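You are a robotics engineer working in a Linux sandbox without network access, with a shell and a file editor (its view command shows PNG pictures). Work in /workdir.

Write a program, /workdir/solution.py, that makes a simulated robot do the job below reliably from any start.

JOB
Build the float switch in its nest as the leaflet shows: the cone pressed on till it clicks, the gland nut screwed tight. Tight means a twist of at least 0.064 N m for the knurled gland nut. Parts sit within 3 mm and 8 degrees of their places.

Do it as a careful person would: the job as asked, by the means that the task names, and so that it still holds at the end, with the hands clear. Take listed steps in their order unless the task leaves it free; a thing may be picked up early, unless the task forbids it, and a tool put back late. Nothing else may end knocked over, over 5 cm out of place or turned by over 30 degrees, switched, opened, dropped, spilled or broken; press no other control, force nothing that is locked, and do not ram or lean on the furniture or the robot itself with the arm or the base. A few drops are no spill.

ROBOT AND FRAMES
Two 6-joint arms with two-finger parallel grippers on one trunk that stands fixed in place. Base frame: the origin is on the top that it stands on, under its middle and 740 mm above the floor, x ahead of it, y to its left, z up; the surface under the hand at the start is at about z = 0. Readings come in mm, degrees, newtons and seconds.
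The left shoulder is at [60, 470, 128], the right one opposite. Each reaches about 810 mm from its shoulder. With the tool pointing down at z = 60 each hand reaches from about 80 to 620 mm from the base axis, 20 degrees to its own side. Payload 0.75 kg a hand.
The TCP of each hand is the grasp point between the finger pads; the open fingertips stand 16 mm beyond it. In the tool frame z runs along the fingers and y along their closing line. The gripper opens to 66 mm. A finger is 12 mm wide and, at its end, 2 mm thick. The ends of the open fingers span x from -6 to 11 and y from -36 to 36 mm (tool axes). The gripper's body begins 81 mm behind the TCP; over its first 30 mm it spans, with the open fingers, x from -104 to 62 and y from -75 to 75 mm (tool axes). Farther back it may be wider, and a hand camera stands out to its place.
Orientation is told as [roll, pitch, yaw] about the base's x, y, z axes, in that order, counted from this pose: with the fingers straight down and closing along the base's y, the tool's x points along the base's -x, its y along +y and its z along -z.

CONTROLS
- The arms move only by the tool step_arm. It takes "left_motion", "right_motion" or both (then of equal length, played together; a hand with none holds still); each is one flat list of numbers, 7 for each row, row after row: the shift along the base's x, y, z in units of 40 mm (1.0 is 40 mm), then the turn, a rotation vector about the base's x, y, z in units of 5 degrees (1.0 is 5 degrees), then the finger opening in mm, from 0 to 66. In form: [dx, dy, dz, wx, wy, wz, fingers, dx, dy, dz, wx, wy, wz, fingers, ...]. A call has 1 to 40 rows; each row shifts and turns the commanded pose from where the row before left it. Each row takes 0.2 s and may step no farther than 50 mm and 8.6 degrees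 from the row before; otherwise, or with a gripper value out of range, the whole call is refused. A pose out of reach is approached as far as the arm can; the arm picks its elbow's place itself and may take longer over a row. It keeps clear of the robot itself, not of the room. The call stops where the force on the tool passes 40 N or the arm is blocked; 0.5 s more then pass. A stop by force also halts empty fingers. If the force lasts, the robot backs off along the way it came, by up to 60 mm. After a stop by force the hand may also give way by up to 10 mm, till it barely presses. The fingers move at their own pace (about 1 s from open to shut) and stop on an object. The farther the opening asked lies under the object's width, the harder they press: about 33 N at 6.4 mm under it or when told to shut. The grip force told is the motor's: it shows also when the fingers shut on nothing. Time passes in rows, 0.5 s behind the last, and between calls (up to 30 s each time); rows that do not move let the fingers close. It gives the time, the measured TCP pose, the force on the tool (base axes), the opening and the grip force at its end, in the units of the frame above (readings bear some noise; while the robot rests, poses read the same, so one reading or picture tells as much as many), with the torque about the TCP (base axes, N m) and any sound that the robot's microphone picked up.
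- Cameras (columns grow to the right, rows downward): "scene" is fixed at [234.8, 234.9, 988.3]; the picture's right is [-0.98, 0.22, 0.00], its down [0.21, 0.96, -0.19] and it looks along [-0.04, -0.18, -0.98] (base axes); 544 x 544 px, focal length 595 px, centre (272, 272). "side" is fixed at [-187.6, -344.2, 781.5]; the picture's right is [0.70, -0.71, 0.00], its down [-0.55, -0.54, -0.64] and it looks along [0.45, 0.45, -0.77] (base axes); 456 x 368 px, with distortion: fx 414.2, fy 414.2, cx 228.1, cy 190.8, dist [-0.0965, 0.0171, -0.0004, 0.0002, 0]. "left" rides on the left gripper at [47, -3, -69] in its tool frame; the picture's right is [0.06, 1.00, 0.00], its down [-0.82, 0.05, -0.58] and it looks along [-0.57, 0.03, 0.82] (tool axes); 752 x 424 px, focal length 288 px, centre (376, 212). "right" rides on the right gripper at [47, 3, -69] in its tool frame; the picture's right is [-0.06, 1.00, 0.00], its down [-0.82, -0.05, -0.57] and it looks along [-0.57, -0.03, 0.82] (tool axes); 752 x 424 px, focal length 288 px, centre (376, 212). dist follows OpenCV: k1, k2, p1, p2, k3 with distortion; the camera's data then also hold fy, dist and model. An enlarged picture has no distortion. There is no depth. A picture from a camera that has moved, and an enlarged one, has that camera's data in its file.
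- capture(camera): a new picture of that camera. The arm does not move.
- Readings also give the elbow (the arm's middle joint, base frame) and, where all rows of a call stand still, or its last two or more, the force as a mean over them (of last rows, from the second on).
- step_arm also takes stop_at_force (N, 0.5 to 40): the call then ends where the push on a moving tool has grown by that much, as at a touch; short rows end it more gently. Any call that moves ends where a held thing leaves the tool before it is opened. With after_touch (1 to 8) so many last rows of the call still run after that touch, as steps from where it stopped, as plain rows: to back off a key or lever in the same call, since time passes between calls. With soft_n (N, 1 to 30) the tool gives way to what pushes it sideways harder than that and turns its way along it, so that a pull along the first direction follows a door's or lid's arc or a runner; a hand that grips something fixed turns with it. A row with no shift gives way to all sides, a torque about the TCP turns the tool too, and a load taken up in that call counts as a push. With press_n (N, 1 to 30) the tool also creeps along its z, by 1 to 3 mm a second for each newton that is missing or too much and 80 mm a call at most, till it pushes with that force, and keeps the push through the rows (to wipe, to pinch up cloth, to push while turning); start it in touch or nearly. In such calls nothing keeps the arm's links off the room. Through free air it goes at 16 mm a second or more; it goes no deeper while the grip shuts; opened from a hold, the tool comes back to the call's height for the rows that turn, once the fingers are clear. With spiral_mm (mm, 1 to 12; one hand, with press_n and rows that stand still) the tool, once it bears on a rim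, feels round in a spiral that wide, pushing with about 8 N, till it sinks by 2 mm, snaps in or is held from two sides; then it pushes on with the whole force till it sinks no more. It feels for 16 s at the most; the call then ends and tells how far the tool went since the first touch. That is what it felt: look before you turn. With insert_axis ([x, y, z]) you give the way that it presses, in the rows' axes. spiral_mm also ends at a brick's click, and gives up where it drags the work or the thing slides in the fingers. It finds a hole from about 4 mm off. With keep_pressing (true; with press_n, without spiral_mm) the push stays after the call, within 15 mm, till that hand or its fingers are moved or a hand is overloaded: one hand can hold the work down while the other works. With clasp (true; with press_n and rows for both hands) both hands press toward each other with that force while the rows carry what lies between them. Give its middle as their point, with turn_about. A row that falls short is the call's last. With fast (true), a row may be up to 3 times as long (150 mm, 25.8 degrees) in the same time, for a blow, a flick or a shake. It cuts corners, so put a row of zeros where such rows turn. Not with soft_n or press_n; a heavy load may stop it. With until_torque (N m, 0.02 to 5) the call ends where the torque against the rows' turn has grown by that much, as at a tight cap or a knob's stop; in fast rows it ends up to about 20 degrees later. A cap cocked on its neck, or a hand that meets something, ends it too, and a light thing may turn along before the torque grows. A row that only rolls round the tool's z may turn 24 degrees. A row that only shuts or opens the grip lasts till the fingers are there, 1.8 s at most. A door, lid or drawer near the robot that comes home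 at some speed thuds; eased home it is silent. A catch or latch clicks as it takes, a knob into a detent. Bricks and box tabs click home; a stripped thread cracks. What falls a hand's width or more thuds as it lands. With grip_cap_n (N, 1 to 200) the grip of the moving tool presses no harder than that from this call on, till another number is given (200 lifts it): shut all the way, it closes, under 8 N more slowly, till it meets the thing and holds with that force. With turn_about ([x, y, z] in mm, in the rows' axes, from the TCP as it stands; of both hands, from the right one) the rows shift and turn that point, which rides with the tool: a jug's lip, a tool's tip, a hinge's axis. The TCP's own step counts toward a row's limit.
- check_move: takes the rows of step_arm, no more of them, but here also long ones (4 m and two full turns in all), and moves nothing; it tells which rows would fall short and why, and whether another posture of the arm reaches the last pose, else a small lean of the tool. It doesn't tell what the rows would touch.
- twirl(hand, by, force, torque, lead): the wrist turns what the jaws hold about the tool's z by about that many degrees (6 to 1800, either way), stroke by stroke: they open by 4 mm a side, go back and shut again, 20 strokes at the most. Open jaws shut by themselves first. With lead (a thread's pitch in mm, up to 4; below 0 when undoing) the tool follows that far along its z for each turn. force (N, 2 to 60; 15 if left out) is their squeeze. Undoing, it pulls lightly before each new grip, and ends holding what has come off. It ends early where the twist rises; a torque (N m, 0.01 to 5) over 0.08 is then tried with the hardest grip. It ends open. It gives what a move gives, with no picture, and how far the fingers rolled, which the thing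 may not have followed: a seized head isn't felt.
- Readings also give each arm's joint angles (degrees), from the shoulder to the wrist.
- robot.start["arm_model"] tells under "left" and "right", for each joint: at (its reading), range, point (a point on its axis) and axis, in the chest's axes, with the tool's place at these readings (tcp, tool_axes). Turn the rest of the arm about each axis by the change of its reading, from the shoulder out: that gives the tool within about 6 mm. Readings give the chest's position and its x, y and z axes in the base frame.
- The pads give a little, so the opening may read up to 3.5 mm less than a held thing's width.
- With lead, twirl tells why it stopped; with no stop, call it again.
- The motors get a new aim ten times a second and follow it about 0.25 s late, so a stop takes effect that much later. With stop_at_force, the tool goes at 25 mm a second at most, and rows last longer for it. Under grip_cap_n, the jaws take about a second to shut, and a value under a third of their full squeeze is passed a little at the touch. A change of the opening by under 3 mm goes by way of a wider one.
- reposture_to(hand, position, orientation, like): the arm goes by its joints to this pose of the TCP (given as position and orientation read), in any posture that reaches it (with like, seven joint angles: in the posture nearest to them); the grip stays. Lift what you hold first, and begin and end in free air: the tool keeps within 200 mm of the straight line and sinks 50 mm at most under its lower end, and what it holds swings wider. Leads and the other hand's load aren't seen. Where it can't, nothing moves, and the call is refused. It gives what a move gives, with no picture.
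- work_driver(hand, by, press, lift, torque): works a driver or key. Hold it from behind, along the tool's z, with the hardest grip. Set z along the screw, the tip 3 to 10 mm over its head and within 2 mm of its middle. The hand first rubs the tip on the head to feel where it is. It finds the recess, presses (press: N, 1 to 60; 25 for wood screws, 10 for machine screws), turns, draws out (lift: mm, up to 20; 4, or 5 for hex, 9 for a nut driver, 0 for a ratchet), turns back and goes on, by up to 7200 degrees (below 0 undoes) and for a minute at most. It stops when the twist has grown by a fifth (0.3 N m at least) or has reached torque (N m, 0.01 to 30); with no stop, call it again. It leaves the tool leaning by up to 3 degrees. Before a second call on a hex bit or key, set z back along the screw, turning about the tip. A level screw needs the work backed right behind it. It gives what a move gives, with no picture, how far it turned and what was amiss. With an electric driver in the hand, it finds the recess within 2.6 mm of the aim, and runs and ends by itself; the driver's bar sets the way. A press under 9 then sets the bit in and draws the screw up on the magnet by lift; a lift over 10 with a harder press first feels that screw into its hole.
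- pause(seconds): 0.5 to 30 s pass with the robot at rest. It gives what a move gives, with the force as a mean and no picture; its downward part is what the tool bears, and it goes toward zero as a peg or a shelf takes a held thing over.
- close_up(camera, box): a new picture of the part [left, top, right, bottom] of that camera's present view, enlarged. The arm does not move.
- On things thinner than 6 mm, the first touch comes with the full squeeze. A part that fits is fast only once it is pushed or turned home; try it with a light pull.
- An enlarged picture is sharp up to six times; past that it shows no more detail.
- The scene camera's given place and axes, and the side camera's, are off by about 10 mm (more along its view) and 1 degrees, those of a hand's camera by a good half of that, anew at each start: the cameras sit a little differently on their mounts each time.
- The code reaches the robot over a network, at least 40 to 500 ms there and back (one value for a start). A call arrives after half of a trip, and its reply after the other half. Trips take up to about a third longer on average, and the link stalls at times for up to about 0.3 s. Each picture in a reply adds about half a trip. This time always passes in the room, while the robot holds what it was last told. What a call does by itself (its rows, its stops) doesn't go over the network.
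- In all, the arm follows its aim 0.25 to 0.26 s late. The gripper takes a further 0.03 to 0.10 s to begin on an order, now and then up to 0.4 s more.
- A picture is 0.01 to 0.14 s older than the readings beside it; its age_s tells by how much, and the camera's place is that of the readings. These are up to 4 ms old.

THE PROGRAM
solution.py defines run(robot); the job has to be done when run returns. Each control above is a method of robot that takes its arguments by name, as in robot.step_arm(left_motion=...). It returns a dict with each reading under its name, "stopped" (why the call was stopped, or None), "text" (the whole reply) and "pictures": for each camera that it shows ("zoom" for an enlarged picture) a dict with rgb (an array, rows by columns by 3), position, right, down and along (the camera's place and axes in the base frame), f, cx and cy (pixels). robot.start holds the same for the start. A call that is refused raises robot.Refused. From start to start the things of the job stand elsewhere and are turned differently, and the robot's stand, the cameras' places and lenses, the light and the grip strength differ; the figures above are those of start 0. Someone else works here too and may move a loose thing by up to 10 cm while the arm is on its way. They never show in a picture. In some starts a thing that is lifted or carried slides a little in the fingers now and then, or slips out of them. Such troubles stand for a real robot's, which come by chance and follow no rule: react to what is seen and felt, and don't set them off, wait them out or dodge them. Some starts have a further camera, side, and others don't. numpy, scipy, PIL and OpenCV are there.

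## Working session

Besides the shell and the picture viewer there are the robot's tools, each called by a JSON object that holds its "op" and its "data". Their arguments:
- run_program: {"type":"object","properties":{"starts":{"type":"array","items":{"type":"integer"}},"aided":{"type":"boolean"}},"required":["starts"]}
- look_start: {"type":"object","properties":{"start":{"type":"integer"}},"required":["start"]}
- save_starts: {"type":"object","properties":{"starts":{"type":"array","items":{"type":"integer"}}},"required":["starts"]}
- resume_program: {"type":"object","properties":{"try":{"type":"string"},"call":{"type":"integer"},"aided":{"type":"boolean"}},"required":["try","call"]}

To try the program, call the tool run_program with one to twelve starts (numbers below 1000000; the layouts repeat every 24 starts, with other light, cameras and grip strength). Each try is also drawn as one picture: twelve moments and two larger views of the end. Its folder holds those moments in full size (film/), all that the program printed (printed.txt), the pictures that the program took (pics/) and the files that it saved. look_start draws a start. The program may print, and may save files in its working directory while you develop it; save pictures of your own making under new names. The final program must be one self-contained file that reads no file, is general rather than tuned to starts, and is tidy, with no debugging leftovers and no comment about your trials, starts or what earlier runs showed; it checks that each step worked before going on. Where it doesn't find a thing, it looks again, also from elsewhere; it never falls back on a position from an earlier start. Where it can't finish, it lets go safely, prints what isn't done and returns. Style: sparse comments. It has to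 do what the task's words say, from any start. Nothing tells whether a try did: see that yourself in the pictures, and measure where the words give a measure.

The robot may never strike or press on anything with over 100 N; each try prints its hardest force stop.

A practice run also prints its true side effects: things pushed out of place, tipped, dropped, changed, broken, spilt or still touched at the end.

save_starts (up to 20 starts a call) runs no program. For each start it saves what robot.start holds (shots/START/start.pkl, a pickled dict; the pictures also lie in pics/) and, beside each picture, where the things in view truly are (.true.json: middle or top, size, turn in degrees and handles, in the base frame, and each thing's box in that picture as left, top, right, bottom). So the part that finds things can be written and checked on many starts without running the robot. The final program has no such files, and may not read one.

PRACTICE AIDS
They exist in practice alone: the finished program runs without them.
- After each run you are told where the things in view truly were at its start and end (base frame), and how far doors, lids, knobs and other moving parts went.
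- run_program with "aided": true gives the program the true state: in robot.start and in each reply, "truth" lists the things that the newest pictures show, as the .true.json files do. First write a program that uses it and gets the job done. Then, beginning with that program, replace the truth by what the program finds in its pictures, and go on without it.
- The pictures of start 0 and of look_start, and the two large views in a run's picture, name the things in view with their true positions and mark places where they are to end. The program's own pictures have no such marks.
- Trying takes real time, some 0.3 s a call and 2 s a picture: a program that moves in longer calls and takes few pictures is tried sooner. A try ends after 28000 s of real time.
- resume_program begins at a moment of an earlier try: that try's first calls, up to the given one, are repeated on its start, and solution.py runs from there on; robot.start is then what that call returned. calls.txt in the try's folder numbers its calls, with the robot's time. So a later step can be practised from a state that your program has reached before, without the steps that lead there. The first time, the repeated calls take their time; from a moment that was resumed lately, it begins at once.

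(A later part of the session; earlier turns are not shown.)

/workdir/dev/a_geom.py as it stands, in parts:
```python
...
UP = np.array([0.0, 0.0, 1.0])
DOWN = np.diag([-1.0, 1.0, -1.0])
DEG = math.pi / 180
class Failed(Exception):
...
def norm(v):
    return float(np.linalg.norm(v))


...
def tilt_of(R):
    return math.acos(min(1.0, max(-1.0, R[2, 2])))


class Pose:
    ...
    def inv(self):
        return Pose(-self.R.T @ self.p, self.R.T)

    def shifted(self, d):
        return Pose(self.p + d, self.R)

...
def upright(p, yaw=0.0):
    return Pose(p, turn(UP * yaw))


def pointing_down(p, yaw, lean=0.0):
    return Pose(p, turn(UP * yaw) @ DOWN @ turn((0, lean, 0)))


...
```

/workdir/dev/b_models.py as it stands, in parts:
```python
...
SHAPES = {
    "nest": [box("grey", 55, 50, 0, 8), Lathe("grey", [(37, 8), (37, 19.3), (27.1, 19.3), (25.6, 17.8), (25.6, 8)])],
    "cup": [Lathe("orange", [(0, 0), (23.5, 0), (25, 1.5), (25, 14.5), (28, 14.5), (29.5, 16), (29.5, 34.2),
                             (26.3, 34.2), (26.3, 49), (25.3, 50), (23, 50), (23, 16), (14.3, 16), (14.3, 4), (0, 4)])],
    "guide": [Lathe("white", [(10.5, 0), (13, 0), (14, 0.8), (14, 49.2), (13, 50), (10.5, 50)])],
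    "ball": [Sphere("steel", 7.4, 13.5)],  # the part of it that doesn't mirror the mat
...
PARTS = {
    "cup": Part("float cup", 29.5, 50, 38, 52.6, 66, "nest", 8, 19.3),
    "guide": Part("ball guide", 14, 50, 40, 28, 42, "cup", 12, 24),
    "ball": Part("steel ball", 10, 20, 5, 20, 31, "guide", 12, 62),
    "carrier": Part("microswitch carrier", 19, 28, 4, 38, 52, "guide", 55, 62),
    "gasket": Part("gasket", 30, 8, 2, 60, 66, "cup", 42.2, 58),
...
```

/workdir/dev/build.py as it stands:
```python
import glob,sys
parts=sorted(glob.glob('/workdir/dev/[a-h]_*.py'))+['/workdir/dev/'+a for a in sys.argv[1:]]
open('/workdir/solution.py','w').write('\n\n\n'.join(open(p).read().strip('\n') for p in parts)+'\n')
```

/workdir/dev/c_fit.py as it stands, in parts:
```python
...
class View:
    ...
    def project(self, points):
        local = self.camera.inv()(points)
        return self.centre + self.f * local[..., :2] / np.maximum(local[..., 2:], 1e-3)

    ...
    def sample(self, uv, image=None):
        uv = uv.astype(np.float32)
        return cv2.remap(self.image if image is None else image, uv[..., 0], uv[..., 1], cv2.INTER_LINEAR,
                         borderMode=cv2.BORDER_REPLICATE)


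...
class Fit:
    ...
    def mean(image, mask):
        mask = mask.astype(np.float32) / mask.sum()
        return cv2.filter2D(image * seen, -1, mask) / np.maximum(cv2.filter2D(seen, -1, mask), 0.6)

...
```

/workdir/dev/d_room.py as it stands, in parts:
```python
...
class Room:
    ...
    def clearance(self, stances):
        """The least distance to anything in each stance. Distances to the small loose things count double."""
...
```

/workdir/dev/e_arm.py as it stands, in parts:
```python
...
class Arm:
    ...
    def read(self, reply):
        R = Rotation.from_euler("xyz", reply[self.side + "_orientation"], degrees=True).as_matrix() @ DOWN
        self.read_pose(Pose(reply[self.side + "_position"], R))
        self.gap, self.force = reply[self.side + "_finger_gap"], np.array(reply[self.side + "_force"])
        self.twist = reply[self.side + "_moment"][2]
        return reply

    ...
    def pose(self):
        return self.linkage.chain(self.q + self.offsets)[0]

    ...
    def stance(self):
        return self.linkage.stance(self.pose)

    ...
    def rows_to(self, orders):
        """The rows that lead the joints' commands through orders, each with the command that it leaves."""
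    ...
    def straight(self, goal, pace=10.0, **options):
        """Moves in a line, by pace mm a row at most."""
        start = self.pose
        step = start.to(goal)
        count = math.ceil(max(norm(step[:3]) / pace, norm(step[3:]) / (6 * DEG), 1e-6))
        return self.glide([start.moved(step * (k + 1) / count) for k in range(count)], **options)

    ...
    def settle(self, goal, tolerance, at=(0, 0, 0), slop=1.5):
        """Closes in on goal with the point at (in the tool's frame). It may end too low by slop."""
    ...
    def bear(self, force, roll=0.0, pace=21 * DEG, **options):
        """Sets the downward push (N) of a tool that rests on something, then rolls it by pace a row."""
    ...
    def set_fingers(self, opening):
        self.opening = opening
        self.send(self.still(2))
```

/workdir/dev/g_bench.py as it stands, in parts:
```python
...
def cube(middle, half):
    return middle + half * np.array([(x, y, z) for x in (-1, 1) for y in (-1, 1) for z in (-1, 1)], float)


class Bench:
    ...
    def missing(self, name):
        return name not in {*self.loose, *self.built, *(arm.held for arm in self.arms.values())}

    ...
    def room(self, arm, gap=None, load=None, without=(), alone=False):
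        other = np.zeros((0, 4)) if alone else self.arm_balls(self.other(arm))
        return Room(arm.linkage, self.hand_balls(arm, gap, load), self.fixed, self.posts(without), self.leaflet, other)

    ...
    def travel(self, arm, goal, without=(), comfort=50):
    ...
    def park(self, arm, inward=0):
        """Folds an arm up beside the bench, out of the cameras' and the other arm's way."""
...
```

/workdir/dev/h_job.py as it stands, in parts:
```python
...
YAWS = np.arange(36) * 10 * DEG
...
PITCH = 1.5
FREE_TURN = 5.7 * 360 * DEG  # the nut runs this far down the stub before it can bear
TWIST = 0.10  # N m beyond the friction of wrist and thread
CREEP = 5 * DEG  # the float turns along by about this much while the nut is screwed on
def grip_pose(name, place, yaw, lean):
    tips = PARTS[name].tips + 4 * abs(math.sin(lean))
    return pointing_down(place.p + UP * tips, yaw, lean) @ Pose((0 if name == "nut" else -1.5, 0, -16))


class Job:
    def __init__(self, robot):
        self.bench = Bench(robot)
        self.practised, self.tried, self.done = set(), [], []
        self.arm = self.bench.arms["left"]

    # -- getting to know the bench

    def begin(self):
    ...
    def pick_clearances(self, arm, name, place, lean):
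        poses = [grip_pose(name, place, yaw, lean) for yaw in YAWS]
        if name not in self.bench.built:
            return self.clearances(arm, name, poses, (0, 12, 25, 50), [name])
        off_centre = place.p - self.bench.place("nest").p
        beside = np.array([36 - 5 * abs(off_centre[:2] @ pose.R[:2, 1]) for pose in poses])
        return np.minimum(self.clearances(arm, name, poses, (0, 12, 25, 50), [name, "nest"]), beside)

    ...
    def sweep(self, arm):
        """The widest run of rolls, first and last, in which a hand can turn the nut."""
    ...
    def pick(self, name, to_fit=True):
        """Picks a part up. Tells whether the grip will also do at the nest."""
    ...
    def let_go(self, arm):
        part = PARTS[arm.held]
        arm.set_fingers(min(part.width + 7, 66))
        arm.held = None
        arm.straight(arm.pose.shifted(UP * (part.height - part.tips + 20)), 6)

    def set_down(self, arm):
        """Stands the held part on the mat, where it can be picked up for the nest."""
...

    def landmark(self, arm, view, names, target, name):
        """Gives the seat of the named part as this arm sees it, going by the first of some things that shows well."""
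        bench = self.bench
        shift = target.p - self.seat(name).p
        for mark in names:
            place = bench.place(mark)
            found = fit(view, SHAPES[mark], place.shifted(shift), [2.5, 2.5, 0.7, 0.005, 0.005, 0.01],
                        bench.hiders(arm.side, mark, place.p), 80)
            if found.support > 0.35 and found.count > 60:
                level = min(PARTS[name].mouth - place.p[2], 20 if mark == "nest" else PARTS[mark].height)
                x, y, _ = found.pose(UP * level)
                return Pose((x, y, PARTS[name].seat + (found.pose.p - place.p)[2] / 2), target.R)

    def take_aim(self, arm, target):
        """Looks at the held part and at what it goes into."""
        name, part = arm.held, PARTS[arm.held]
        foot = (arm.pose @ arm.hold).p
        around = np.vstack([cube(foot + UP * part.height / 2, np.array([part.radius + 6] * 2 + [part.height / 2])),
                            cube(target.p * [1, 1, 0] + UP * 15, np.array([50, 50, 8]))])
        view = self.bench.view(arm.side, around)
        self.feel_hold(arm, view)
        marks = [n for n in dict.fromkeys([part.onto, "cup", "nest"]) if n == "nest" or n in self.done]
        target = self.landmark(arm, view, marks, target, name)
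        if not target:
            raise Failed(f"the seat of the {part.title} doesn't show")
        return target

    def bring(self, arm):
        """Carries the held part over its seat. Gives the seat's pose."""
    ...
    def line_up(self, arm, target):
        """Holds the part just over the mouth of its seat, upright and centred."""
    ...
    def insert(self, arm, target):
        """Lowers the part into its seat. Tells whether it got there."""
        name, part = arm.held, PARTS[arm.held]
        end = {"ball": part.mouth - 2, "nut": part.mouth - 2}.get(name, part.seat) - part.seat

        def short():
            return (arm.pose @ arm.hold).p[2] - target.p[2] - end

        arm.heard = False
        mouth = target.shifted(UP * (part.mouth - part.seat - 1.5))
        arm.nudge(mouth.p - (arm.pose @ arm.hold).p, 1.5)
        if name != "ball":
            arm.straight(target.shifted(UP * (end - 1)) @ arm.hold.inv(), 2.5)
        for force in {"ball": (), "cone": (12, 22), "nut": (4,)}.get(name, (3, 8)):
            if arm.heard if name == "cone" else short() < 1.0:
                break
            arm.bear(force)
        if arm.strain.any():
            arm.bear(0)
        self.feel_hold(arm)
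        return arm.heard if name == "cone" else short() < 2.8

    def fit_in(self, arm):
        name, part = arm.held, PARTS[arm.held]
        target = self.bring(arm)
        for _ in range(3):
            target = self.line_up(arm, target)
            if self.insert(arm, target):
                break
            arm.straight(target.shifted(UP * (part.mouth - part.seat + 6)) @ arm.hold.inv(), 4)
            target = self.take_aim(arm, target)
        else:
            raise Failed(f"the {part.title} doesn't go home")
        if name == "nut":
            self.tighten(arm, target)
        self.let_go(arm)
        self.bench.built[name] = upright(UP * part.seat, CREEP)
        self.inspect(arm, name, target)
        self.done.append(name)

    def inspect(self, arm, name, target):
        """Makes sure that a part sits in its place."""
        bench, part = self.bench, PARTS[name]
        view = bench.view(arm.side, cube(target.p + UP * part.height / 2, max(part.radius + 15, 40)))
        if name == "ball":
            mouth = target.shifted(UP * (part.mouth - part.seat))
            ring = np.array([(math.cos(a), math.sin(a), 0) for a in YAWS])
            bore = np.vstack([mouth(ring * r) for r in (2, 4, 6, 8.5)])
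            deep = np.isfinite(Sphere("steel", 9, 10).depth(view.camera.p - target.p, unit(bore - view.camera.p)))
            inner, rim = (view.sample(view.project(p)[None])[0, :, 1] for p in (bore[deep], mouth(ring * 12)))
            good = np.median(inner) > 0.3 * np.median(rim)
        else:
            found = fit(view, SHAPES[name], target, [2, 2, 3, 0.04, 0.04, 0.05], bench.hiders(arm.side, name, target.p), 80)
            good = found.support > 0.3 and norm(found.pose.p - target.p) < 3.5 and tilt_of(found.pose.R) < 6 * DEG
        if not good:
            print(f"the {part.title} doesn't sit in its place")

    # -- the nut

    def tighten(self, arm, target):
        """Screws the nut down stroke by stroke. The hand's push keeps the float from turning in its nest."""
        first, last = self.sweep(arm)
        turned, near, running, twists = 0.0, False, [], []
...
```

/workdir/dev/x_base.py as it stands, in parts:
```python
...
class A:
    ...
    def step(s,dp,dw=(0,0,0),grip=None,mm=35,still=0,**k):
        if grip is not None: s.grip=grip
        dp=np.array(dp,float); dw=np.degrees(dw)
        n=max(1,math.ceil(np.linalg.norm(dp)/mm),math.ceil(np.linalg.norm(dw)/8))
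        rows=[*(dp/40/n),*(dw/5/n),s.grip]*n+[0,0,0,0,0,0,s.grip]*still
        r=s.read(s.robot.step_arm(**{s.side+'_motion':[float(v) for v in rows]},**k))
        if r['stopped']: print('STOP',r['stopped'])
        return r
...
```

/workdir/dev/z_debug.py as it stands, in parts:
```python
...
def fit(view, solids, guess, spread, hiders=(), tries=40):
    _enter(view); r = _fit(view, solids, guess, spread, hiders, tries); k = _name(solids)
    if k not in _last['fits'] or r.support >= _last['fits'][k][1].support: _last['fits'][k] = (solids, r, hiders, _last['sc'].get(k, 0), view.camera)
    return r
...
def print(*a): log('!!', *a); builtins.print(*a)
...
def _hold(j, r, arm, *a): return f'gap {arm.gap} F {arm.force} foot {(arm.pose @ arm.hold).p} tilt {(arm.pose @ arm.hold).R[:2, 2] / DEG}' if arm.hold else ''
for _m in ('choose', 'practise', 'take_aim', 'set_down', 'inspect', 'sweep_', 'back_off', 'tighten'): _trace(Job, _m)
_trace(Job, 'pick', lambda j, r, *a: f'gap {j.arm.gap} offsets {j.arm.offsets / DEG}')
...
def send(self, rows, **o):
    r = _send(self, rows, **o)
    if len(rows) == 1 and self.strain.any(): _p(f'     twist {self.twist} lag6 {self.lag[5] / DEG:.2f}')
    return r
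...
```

```bash
cd /workdir; cat > dev/ed.py <<'EOF'
def sub(p,a,b):
    p='/workdir/dev/'+p; s=open(p).read(); assert s.count(a)==1,(p,a,s.count(a)); open(p,'w').write(s.replace(a,b))
def cut(p,a,b,new):
    p='/workdir/dev/'+p; s=open(p).read(); i=s.index(a); j=s.index(b,i) if b else len(s); open(p,'w').write(s[:i]+new+s[j:])
EOF
python3 - <<'EOF'
exec(open('/workdir/dev/ed.py').read())
p='h_job.py'
sub(p,'''        self.arm = self.bench.arms["left"]
''','''        self.arm = self.bench.arms["left"]
        self.carried = None
        self.turned, self.twists, self.bearing = 0.0, [], False
''')
sub(p,'(0, 12, 25, 50), [name, "nest"]), beside)','(0, 12, 25, 50), ["nest", *self.bench.built]), beside)')
sub(p,'        arm.heard = False\n','')
cut(p,'    def fit_in(',None,'''    def fit_in(self, arm):
        name, part = arm.held, PARTS[arm.held]
        self.carried, arm.heard = name, False
        target = self.bring(arm)
        for _ in range(3):
            target = self.line_up(arm, target)
            if self.insert(arm, target):
                break
            arm.straight(target.shifted(UP * (part.mouth - part.seat + 6)) @ arm.hold.inv(), 4)
            target = self.take_aim(arm, target)
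        else:
            raise Failed(f"the {part.title} doesn't go home")
        if name == "nut" and tilt_of(arm.pose.R @ DOWN) < 2.5 * DEG and norm(arm.hold.p[:2]) < 1.5:
            self.turn_nut(arm)
        self.let_go(arm)
        if not self.inspect(arm, name):
            raise Failed(f"the {part.title} doesn't sit in its place")

    def overlook(self, arm, name):
        """Takes the hand's camera over a part's seat, and then over it from other sides. Gives the pictures."""
        part, taken = PARTS[name], []
        top = self.bench.place("nest").p + UP * max(part.seat + part.height, part.mouth)
        poses = [pointing_down(top, yaw) @ Pose((-24, 0, -62)) for yaw in YAWS]
        stances = np.array([arm.linkage.stance(pose) for pose in poses])
        for _ in range(3):
            clear = self.bench.room(arm).clearance(stances)
            wish = np.min([abs(stances[:, 3] - roll) for roll in taken], 0) if taken else -abs(stances[:, 3] - arm.stance[3])
            k = np.argmax(np.where(clear > 20, np.minimum(wish, 1.5), clear - 100))
            taken.append(stances[k, 3])
            self.bench.travel(arm, poses[k])
            yield self.bench.view(arm.side, cube(top / [1, 1, 2], np.array([50, 50, top[2] / 2])))

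    def inspect(self, arm, name):
        """Tells whether a part sits in its place. One that lies askew there is noted as such."""
        bench, part = self.bench, PARTS[name]
        for view in self.overlook(arm, name):
            bench.built[name] = upright(UP * part.seat, CREEP)
            if name == "nut":
                bench.built[name].p[2] += self.nut_rise()
            place = bench.place(name)
            seat = self.landmark(arm, view, name, self.seat(name))
            del bench.built[name]
            if not seat:
                continue
            place = place.shifted(seat.p - self.seat(name).p)
            if name == "ball":
                ring = np.array([(math.cos(a), math.sin(a), 0) for a in YAWS])
                inner, rim = (np.median(view.sample(view.project(place.p + points)[None])[..., 1])
                              for points in (ring * 3 + UP * 19, ring * 12 + UP * (part.mouth - part.seat)))
                found = Fit(place, float(inner > 0.3 * rim))
            else:
                hiders = bench.hiders(arm.side, name, place.p)
                found = max((fit(view, SHAPES[name], place, spread, hiders, 80)
                             for spread in ([1, 1, 1.5, 0.02, 0.02, 0.05], [3, 3, 6, 0.08, 0.08, 0.1])), key=lambda f: f.support)
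            if found.support > 0.33:
                bench.built[name] = seat.inv() @ found.pose
                bench.built[name] = upright(UP * part.seat, CREEP) @ bench.built[name]
                home = norm(found.pose.p - place.p) < 2.8 and tilt_of(found.pose.R) < 6 * DEG
                if home and (name != "cone" or arm.heard):
                    return True
        return False

    # -- the nut

    def nut_rise(self):
        return PITCH * max(FREE_TURN - self.turned, 0) / (2 * math.pi)

    def turn_nut(self, arm):
        """One stroke. The hand's push keeps the float from turning in its nest. Tells whether the nut is tight."""
        last, tight = self.sweep(arm)[1], False
        if not self.bearing:
            arm.bear(14)
            before = arm.stance[3]
            free = arm.bear(14, min(before - last, FREE_TURN - self.turned), until_torque=0.07)
            self.turned += before - arm.stance[3]
            self.bearing = not free or self.turned > FREE_TURN - 5 * DEG
            self.twists.append(arm.twist)
        if self.bearing:
            arm.bear(20)
        while self.bearing and not tight and arm.stance[3] > last:
            arm.send(arm.rows_to([arm.q + arm.lag + np.eye(6)[5] * 3.5 * DEG]))
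            self.turned += 3.5 * DEG
            self.twists.append(arm.twist)
            tight = len(self.twists) > 3 and np.mean(self.twists[-3:]) > min(np.median(self.twists), 0.08) + TWIST
        arm.bear(0)
        return tight

    def tighten(self):
        bench, arm, nut = self.bench, self.arm, PARTS["nut"]
        first = self.sweep(arm)[0]
        yaw = arm.linkage.stance(self.seat("nut"))[0] + first
        arm.opening = nut.width + 10
        above = grip_pose("nut", self.seat("nut").shifted(UP * (self.nut_rise() + 30)), yaw, 0)
        bench.travel(arm, above)
        seat = self.landmark(arm, bench.view(arm.side, cube(above.p * [1, 1, 0.4], 55)), "nut", self.seat("nut"))
        if not seat:
            raise Failed("the cone doesn't show")
        arm.settle(grip_pose("nut", seat.shifted(UP * (self.nut_rise() + 18)), yaw, 0), 1.2, slop=4)
        while self.turned < 1.5 * FREE_TURN:
            arm.settle(grip_pose("nut", seat.shifted(UP * self.nut_rise()), yaw, 0), 1.0, slop=2)
            arm.set_fingers(0)
            if abs(arm.gap - nut.width + 1) > 3:
                raise Failed("the gland nut isn't in the fingers")
            tight = self.turn_nut(arm)
            arm.set_fingers(nut.width + 10)
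            if tight:
                arm.straight(arm.pose.shifted(UP * 35), 6)
                if not self.inspect(arm, "nut"):
                    raise Failed("the gland nut isn't down on the cone")
                return
            arm.bear(0, arm.stance[3] - first)
        raise Failed("the gland nut doesn't get tight")

    # -- the steps

    def back_off(self):
        """After a mishap: lifts the hand clear, and sets down what it holds."""
        arm = self.arm
        if not arm.held:
            arm.set_fingers(max(arm.opening, min(arm.gap + 8, 66)))
        if arm.pose.p[2] < 150:
            arm.straight(arm.pose.shifted(UP * min(160 - arm.pose.p[2], 50)), 6)
        if arm.held:
            self.set_down(arm)

    def attempt(self, step, *parts):
        """Does a step, and after a mishap does it again."""
        self.tried = []
        for left in reversed(range(6)):
            try:
                if self.tried or left < 5:
                    self.back_off()
                return step(*parts)
            except Failed as mishap:
                if not left:
                    raise
                print(f"{mishap}; trying again")

    def clear_nest(self):
        if "ball" in self.bench.built:
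            self.pick("ball", False)
            self.set_down(self.arm)

    def add(self, name):
        if self.carried == name and self.bench.missing(name) and self.inspect(self.arm, name):
            return
        self.carried = None
        for _ in range(3):
            if self.pick(name):
                return self.fit_in(self.arm)
            self.set_down(self.arm)
        raise Failed(f"no grip on the {PARTS[name].title} will do at the nest")

    def run(self):
        if not self.done:
            self.attempt(self.begin)
            self.attempt(self.clear_nest)
        for name in PARTS:
            if name not in self.done:
                self.attempt(self.add, name)
                self.done.append(name)
        self.attempt(self.tighten)
        self.bench.park(self.arm)


def run(robot):
    Job(robot).run()
''')
sub(p,'''    def landmark(self, arm, view, names, target, name):
        """Gives the seat of the named part as this arm sees it, going by the first of some things that shows well."""''','''    def landmark(self, arm, view, name, target):
        """Gives a part's seat as this arm sees it, going by the nearest thing under it that shows well."""''')
sub(p,'''        for mark in names:
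''','''        for mark in (n for n in dict.fromkeys([PARTS[name].onto, "cup", "nest"]) if n == "nest" or n in self.done):
''')
cut(p,'        marks = [n for n','        if not target:','''        target = self.landmark(arm, view, name, target)
''')
sub(p,'''                bench.built[name] = seat.inv() @ found.pose
                bench.built[name] = upright(UP * part.seat, CREEP) @ bench.built[name]
                home = norm(found.pose.p - place.p) < 2.8 and tilt_of(found.pose.R) < 6 * DEG
                if home and (name != "cone" or arm.heard):
                    return True
''','''                home = norm(found.pose.p - place.p) < 2.8 and tilt_of(found.pose.R) < 6 * DEG
                if home and (name != "cone" or arm.heard):
                    bench.built[name] = due
                    return True
                bench.built[name] = due @ place.inv() @ found.pose
''')
sub(p,'''            bench.built[name] = upright(UP * part.seat, CREEP)
            if name == "nut":
                bench.built[name].p[2] += self.nut_rise()
            place = bench.place(name)
''','''            bench.built[name] = due = upright(UP * (part.seat + (self.nut_rise() if name == "nut" else 0)), CREEP)
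            place = bench.place(name)
''')
sub('z_debug.py',"'sweep_', 'back_off', 'tighten'","'turn_nut', 'back_off', 'tighten', 'landmark'")
sub('z_debug.py',"'practise', 'take_aim', ","'practise', ")
EOF
python3 dev/build.py z_debug.py
```

```text
(no output)
```

{"op": "run_program", "data": {"starts": [23,4]}}

```text
start 23: the program ran to its end; ended at 18 s after 14 calls; force stops 0; side effects: none; picture: runs/022_start23/film.png
truly, at the start (base frame, mm): float cup middle [110.0, -56.0, 25.0], turned 130.0 degrees; ball guide middle [161.0, 285.0, 25.0], turned -83.0 degrees; steel ball middle [192.0, -115.0, 10.0], turned -170.0 degrees; microswitch carrier middle [281.0, 21.0, 13.0], turned 50.0 degrees; float gasket middle [118.0, 161.0, 4.0], turned 167.0 degrees; float cone middle [264.0, 357.0, 30.0], turned 177.0 degrees; knurled gland nut middle [218.0, 149.0, 11.0], turned 64.0 degrees; ball rest middle [200.0, -170.0, 6.0], turned 90.0 degrees
truly, at the end (base frame, mm): float cup middle [110.0, -56.0, 25.0], turned 130.0 degrees; ball guide middle [161.0, 285.0, 25.0], turned -83.0 degrees; steel ball middle [192.0, -115.0, 10.0], turned -170.0 degrees; microswitch carrier middle [281.0, 21.0, 13.0], turned 50.0 degrees; float gasket middle [118.0, 161.0, 4.0], turned 167.0 degrees; float cone middle [264.0, 357.0, 30.0], turned 177.0 degrees; knurled gland nut middle [218.0, 149.0, 11.0], turned 64.0 degrees; ball rest middle [200.0, -170.0, 6.0], turned 90.0 degrees
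    ~~~~~~~~~~~~^^^^^^^^^^^^^^^^
  File "solution.py", line 1613, in attempt
    return step(*parts)
  File "solution.py", line 1705, in g
    if before: before(self, *a)
               ~~~~~~^^^^^^^^^^
  File "solution.py", line 1713, in _save
    log('==', *a, f'#{_calls[0]} t{_clock[0]:.0f}'); pickle.dump((job, _calls[0], _n[0]), open(f'state_{_calls[0]}.pkl', 'wb'))
                                                     ~~~~~~~~~~~^^^^^^^^^^^^^^^^^^^^^^^^^^^^^^^^^^^^^^^^^^^^^^^^^^^^^^^^^^^^^^^
_pickle.PicklingError: Can't pickle <class '<run_path>.Job'>: import of module '<run_path>' failed

start 4: the program ran to its end; ended at 72 s after 36 calls; force stops 0; side effects: none; picture: runs/022_start4/film.png
truly, at the start (base frame, mm): float cup middle [147.0, -329.0, 25.0], turned -4.0 degrees; ball guide middle [-40.0, 188.0, 25.0], turned 178.0 degrees; steel ball middle [89.0, 22.0, 18.0], turned 57.0 degrees; microswitch carrier middle [60.0, -242.0, 13.0], turned 101.0 degrees; float gasket middle [256.0, 31.0, 4.0], turned -117.0 degrees; float cone middle [226.0, -90.0, 30.0], turned 5.0 degrees; knurled gland nut middle [137.0, 278.0, 11.0], turned -170.0 degrees; ball rest middle [150.0, -220.0, 6.0], turned 90.0 degrees
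truly, at the end (base frame, mm): float cup middle [147.0, -329.0, 25.0], turned -4.0 degrees; ball guide middle [-40.0, 188.0, 25.0], turned 178.0 degrees; steel ball middle [33.0, 142.0, 10.0], turned 57.0 degrees; microswitch carrier middle [60.0, -242.0, 13.0], turned 101.0 degrees; float gasket middle [256.0, 31.0, 4.0], turned -117.0 degrees; float cone middle [226.0, -90.0, 30.0], turned 5.0 degrees; knurled gland nut middle [137.0, 278.0, 11.0], turned -170.0 degrees; leaflet middle [-210.0, 114.0, 133.0], turned 94.0 degrees; ball rest middle [150.0, -220.0, 6.0], turned 90.0 degrees
    ~~~~~~~~~~~~^^^^^^^^^^^^^^^^
  File "solution.py", line 1613, in attempt
    return step(*parts)
  File "solution.py", line 1705, in g
    if before: before(self, *a)
               ~~~~~~^^^^^^^^^^
  File "solution.py", line 1713, in _save
    log('==', *a, f'#{_calls[0]} t{_clock[0]:.0f}'); pickle.dump((job, _calls[0], _n[0]), open(f'state_{_calls[0]}.pkl', 'wb'))
                                                     ~~~~~~~~~~~^^^^^^^^^^^^^^^^^^^^^^^^^^^^^^^^^^^^^^^^^^^^^^^^^^^^^^^^^^^^^^^
_pickle.PicklingError: Can't pickle <class '<run_path>.Job'>: import of module '<run_path>' failed
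```

```bash
cd /workdir && ls dev && wc -l dev/[a-h]_*.py dev/z_debug.py && cat dev/build.py && cat dev/z_debug.py
```

```text
a_geom.py
b_models.py
build.py
c_fit.py
d_room.py
e1.py
e2.py
e3.py
e4.py
e5.py
e6.py
e_arm.py
ed.py
f_calibrate.py
fits23.pkl
g_bench.py
h_job.py
kin.py
lib.py
log_nest23.pkl
log_parts23.pkl
n1.py
n2.py
n3.py
n4.py
n5.py
n_base.py
n_lib.py
nl.py
obs23.pkl
t1.py
t10.py
t11.py
t12.py
t13.py
t14.py
t15.py
t16.py
t17.py
t2.py
t3.py
t4.py
t5.py
t6.py
t7.py
t8.py
t9.py
u.py
vs.py
x_base.py
z_debug.py
  209 dev/a_geom.py
   49 dev/b_models.py
  255 dev/c_fit.py
  166 dev/d_room.py
  147 dev/e_arm.py
   80 dev/f_calibrate.py
  273 dev/g_bench.py
  464 dev/h_job.py
   89 dev/z_debug.py
 1732 total
import glob,sys
parts=sorted(glob.glob('/workdir/dev/[a-h]_*.py'))+['/workdir/dev/'+a for a in sys.argv[1:]]
open('/workdir/solution.py','w').write('\n\n\n'.join(open(p).read().strip('\n') for p in parts)+'\n')
import pickle, time, os, traceback, builtins
np.set_printoptions(precision=2, suppress=True, linewidth=200)
_out = open('log.txt', 'w', buffering=1)
def _p(*a): builtins.print(*a, file=_out)
_fit, _locate, _n, _calls, _clock = fit, locate, [0], [0], [0]
def _name(solids): return next((k for k, v in SHAPES.items() if v is solids), 'fingers')
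_last = {}
def _flush():
    if _last:
        view = _last['view']; im = np.clip(view.image[:, :, ::-1], 0, 255).astype(np.uint8).copy(); y = 14
        keep = view.camera
        for k, (solids, r, hiders, sc, cam) in _last['fits'].items():
            view.camera = cam
            for u in visible_edges(view, solids, r.pose, hiders, 6.0)[1]:
                x0, y0 = int(round(u[0])), int(round(u[1])); im[y0:y0 + 1, x0:x0 + 1] = (0, 255, 255) if r.support > .3 else (255, 0, 255)
            t = f"{k} sup {r.support:.2f} n {r.count} loc {sc:.2f}"
            cv2.putText(im, t, (4, y), 0, .55, (255, 255, 255), 1); y += 17
            _p(f"   [{_last['n']}] {t} at {r.pose.p} tilt {r.pose.R[:2, 2] / DEG} yaw {r.pose.yaw / DEG:.0f}")
        view.camera = keep
        cv2.putText(im, str(_last['n']), (im.shape[1] - 50, 20), 0, .7, (0, 255, 255), 2)
        cv2.imwrite(f"v{_last['n']:03d}.jpg", im, [1, 88]); _last.clear()
def _enter(view):
    if _last.get('view') is not view:
        _flush(); _n[0] += 1; _last.update(view=view, fits={}, n=_n[0], sc={})
def locate(view, solids, guess, reach, hiders=()):
    _enter(view); p, s = _locate(view, solids, guess, reach, hiders); k = _name(solids); _last['sc'][k] = s
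    _last['fits'].setdefault(k, (solids, Fit(p), hiders, s, view.camera)); return p, s
def fit(view, solids, guess, spread, hiders=(), tries=40):
    _enter(view); r = _fit(view, solids, guess, spread, hiders, tries); k = _name(solids)
    if k not in _last['fits'] or r.support >= _last['fits'][k][1].support: _last['fits'][k] = (solids, r, hiders, _last['sc'].get(k, 0), view.camera)
    return r
def log(*a): _flush(); _p(*a)
def print(*a): log('!!', *a); builtins.print(*a)
class _Robot:
    Refused = None
    def __init__(s, robot): s.r = robot; s.start = robot.start; s.Refused = robot.Refused
    def __getstate__(s): return {}
    def __getattr__(s, k):
        if k.startswith('__') or k == 'r': raise AttributeError(k)
        def call(**o):
            r = getattr(s.r, k)(**o); _calls[0] += 1; _clock[0] = r.get('clock', _clock[0]); s.last = r
            extra = [l for l in r['text'].split('\n') if l and not l.startswith(('left_', 'right_', 'chest', 'clock', 'left joints allow', 'right joints allow'))]
            if k == 'step_arm' and (r['stopped'] or extra): log('   >>', _calls[0], extra)
            return r
        return call
def _fmt(v):
    if isinstance(v, Arm): return v.side
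    if isinstance(v, Pose): return f'{v.p}'
    if isinstance(v, (tuple, list)): return '(' + ', '.join(map(_fmt, v)) + ')'
    if isinstance(v, (float, np.floating)): return f'{v:.2f}'
    return str(v) if isinstance(v, (str, int, bool, np.bool_, type(None), np.ndarray)) else '.'
def _trace(cls, name, after=None, before=None):
    if not hasattr(cls, name): return
    f = getattr(cls, name)
    def g(self, *a, **k):
        if before: before(self, *a)
        c0 = _calls[0]
        try: r = f(self, *a, **k)
        except Failed as e: log(f'{name}{_fmt(a)} FAILED {e} #{_calls[0]} t{_clock[0]:.0f}'); raise
        log(f'{name}{_fmt(a)} -> {_fmt(r)}', after(self, r, *a) if after else '', f'#{_calls[0]}(+{_calls[0] - c0}) t{_clock[0]:.0f}'); return r
    setattr(cls, name, g)
_U = np.array([1, 1, 1, DEG, DEG, DEG])
def _save(job, *a):
    log('==', *a, f'#{_calls[0]} t{_clock[0]:.0f}'); pickle.dump((job, _calls[0], _n[0]), open(f'state_{_calls[0]}.pkl', 'wb'))
def _hold(j, r, arm, *a): return f'gap {arm.gap} F {arm.force} foot {(arm.pose @ arm.hold).p} tilt {(arm.pose @ arm.hold).R[:2, 2] / DEG}' if arm.hold else ''
for _m in ('choose', 'practise', 'set_down', 'inspect', 'turn_nut', 'back_off', 'tighten', 'landmark'): _trace(Job, _m)
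_trace(Job, 'pick', lambda j, r, *a: f'gap {j.arm.gap} offsets {j.arm.offsets / DEG}')
for _m in ('line_up', 'insert'): _trace(Job, _m, _hold)
_trace(Job, 'add', before=_save); _trace(Job, 'fit_in', before=_save)
_trace(Bench, 'survey', lambda b, r, *a: {k: b.place(k).p.round().tolist() for k in {**b.loose, **b.built}})
_trace(Bench, 'travel', lambda b, r, arm, goal, *a: f'miss {arm.pose.to(goal) / _U} stance {arm.stance / [DEG, 1, 1, DEG, DEG]}')
_trace(Arm, 'settle', lambda arm, r, goal, tol, at=(0, 0, 0), *a: f'miss {goal(at) - arm.pose(at)} {arm.pose.to(goal)[3:] / DEG}')
_trace(Arm, 'bear', lambda arm, r, *a: f'z {arm.pose.p[2]:.1f} F {arm.force} Mz {arm.twist} q6 {arm.q[5] / DEG:.0f} lag {arm.lag / DEG}')
_steps, _steer = [], Arm.steer
def steer(self, goals, **o):
    before = self.q, self.slack.copy(), self.lag
    r = _steer(self, goals, **o); _steps.append((self.side, len(goals), *before, goals[-1], self.q, self.slack.copy(), self.lag, self.twist)); return r
Arm.steer = steer
_send = Arm.send
def send(self, rows, **o):
    r = _send(self, rows, **o)
    if len(rows) == 1 and self.strain.any(): _p(f'     twist {self.twist} lag6 {self.lag[5] / DEG:.2f}')
    return r
Arm.send = send
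_run = run
def run(robot):
    try: _run(_Robot(robot))
    except Exception: log(traceback.format_exc()); builtins.print(traceback.format_exc()[-600:])
    finally: _flush(); pickle.dump(_steps, open('steps.pkl', 'wb'))
```

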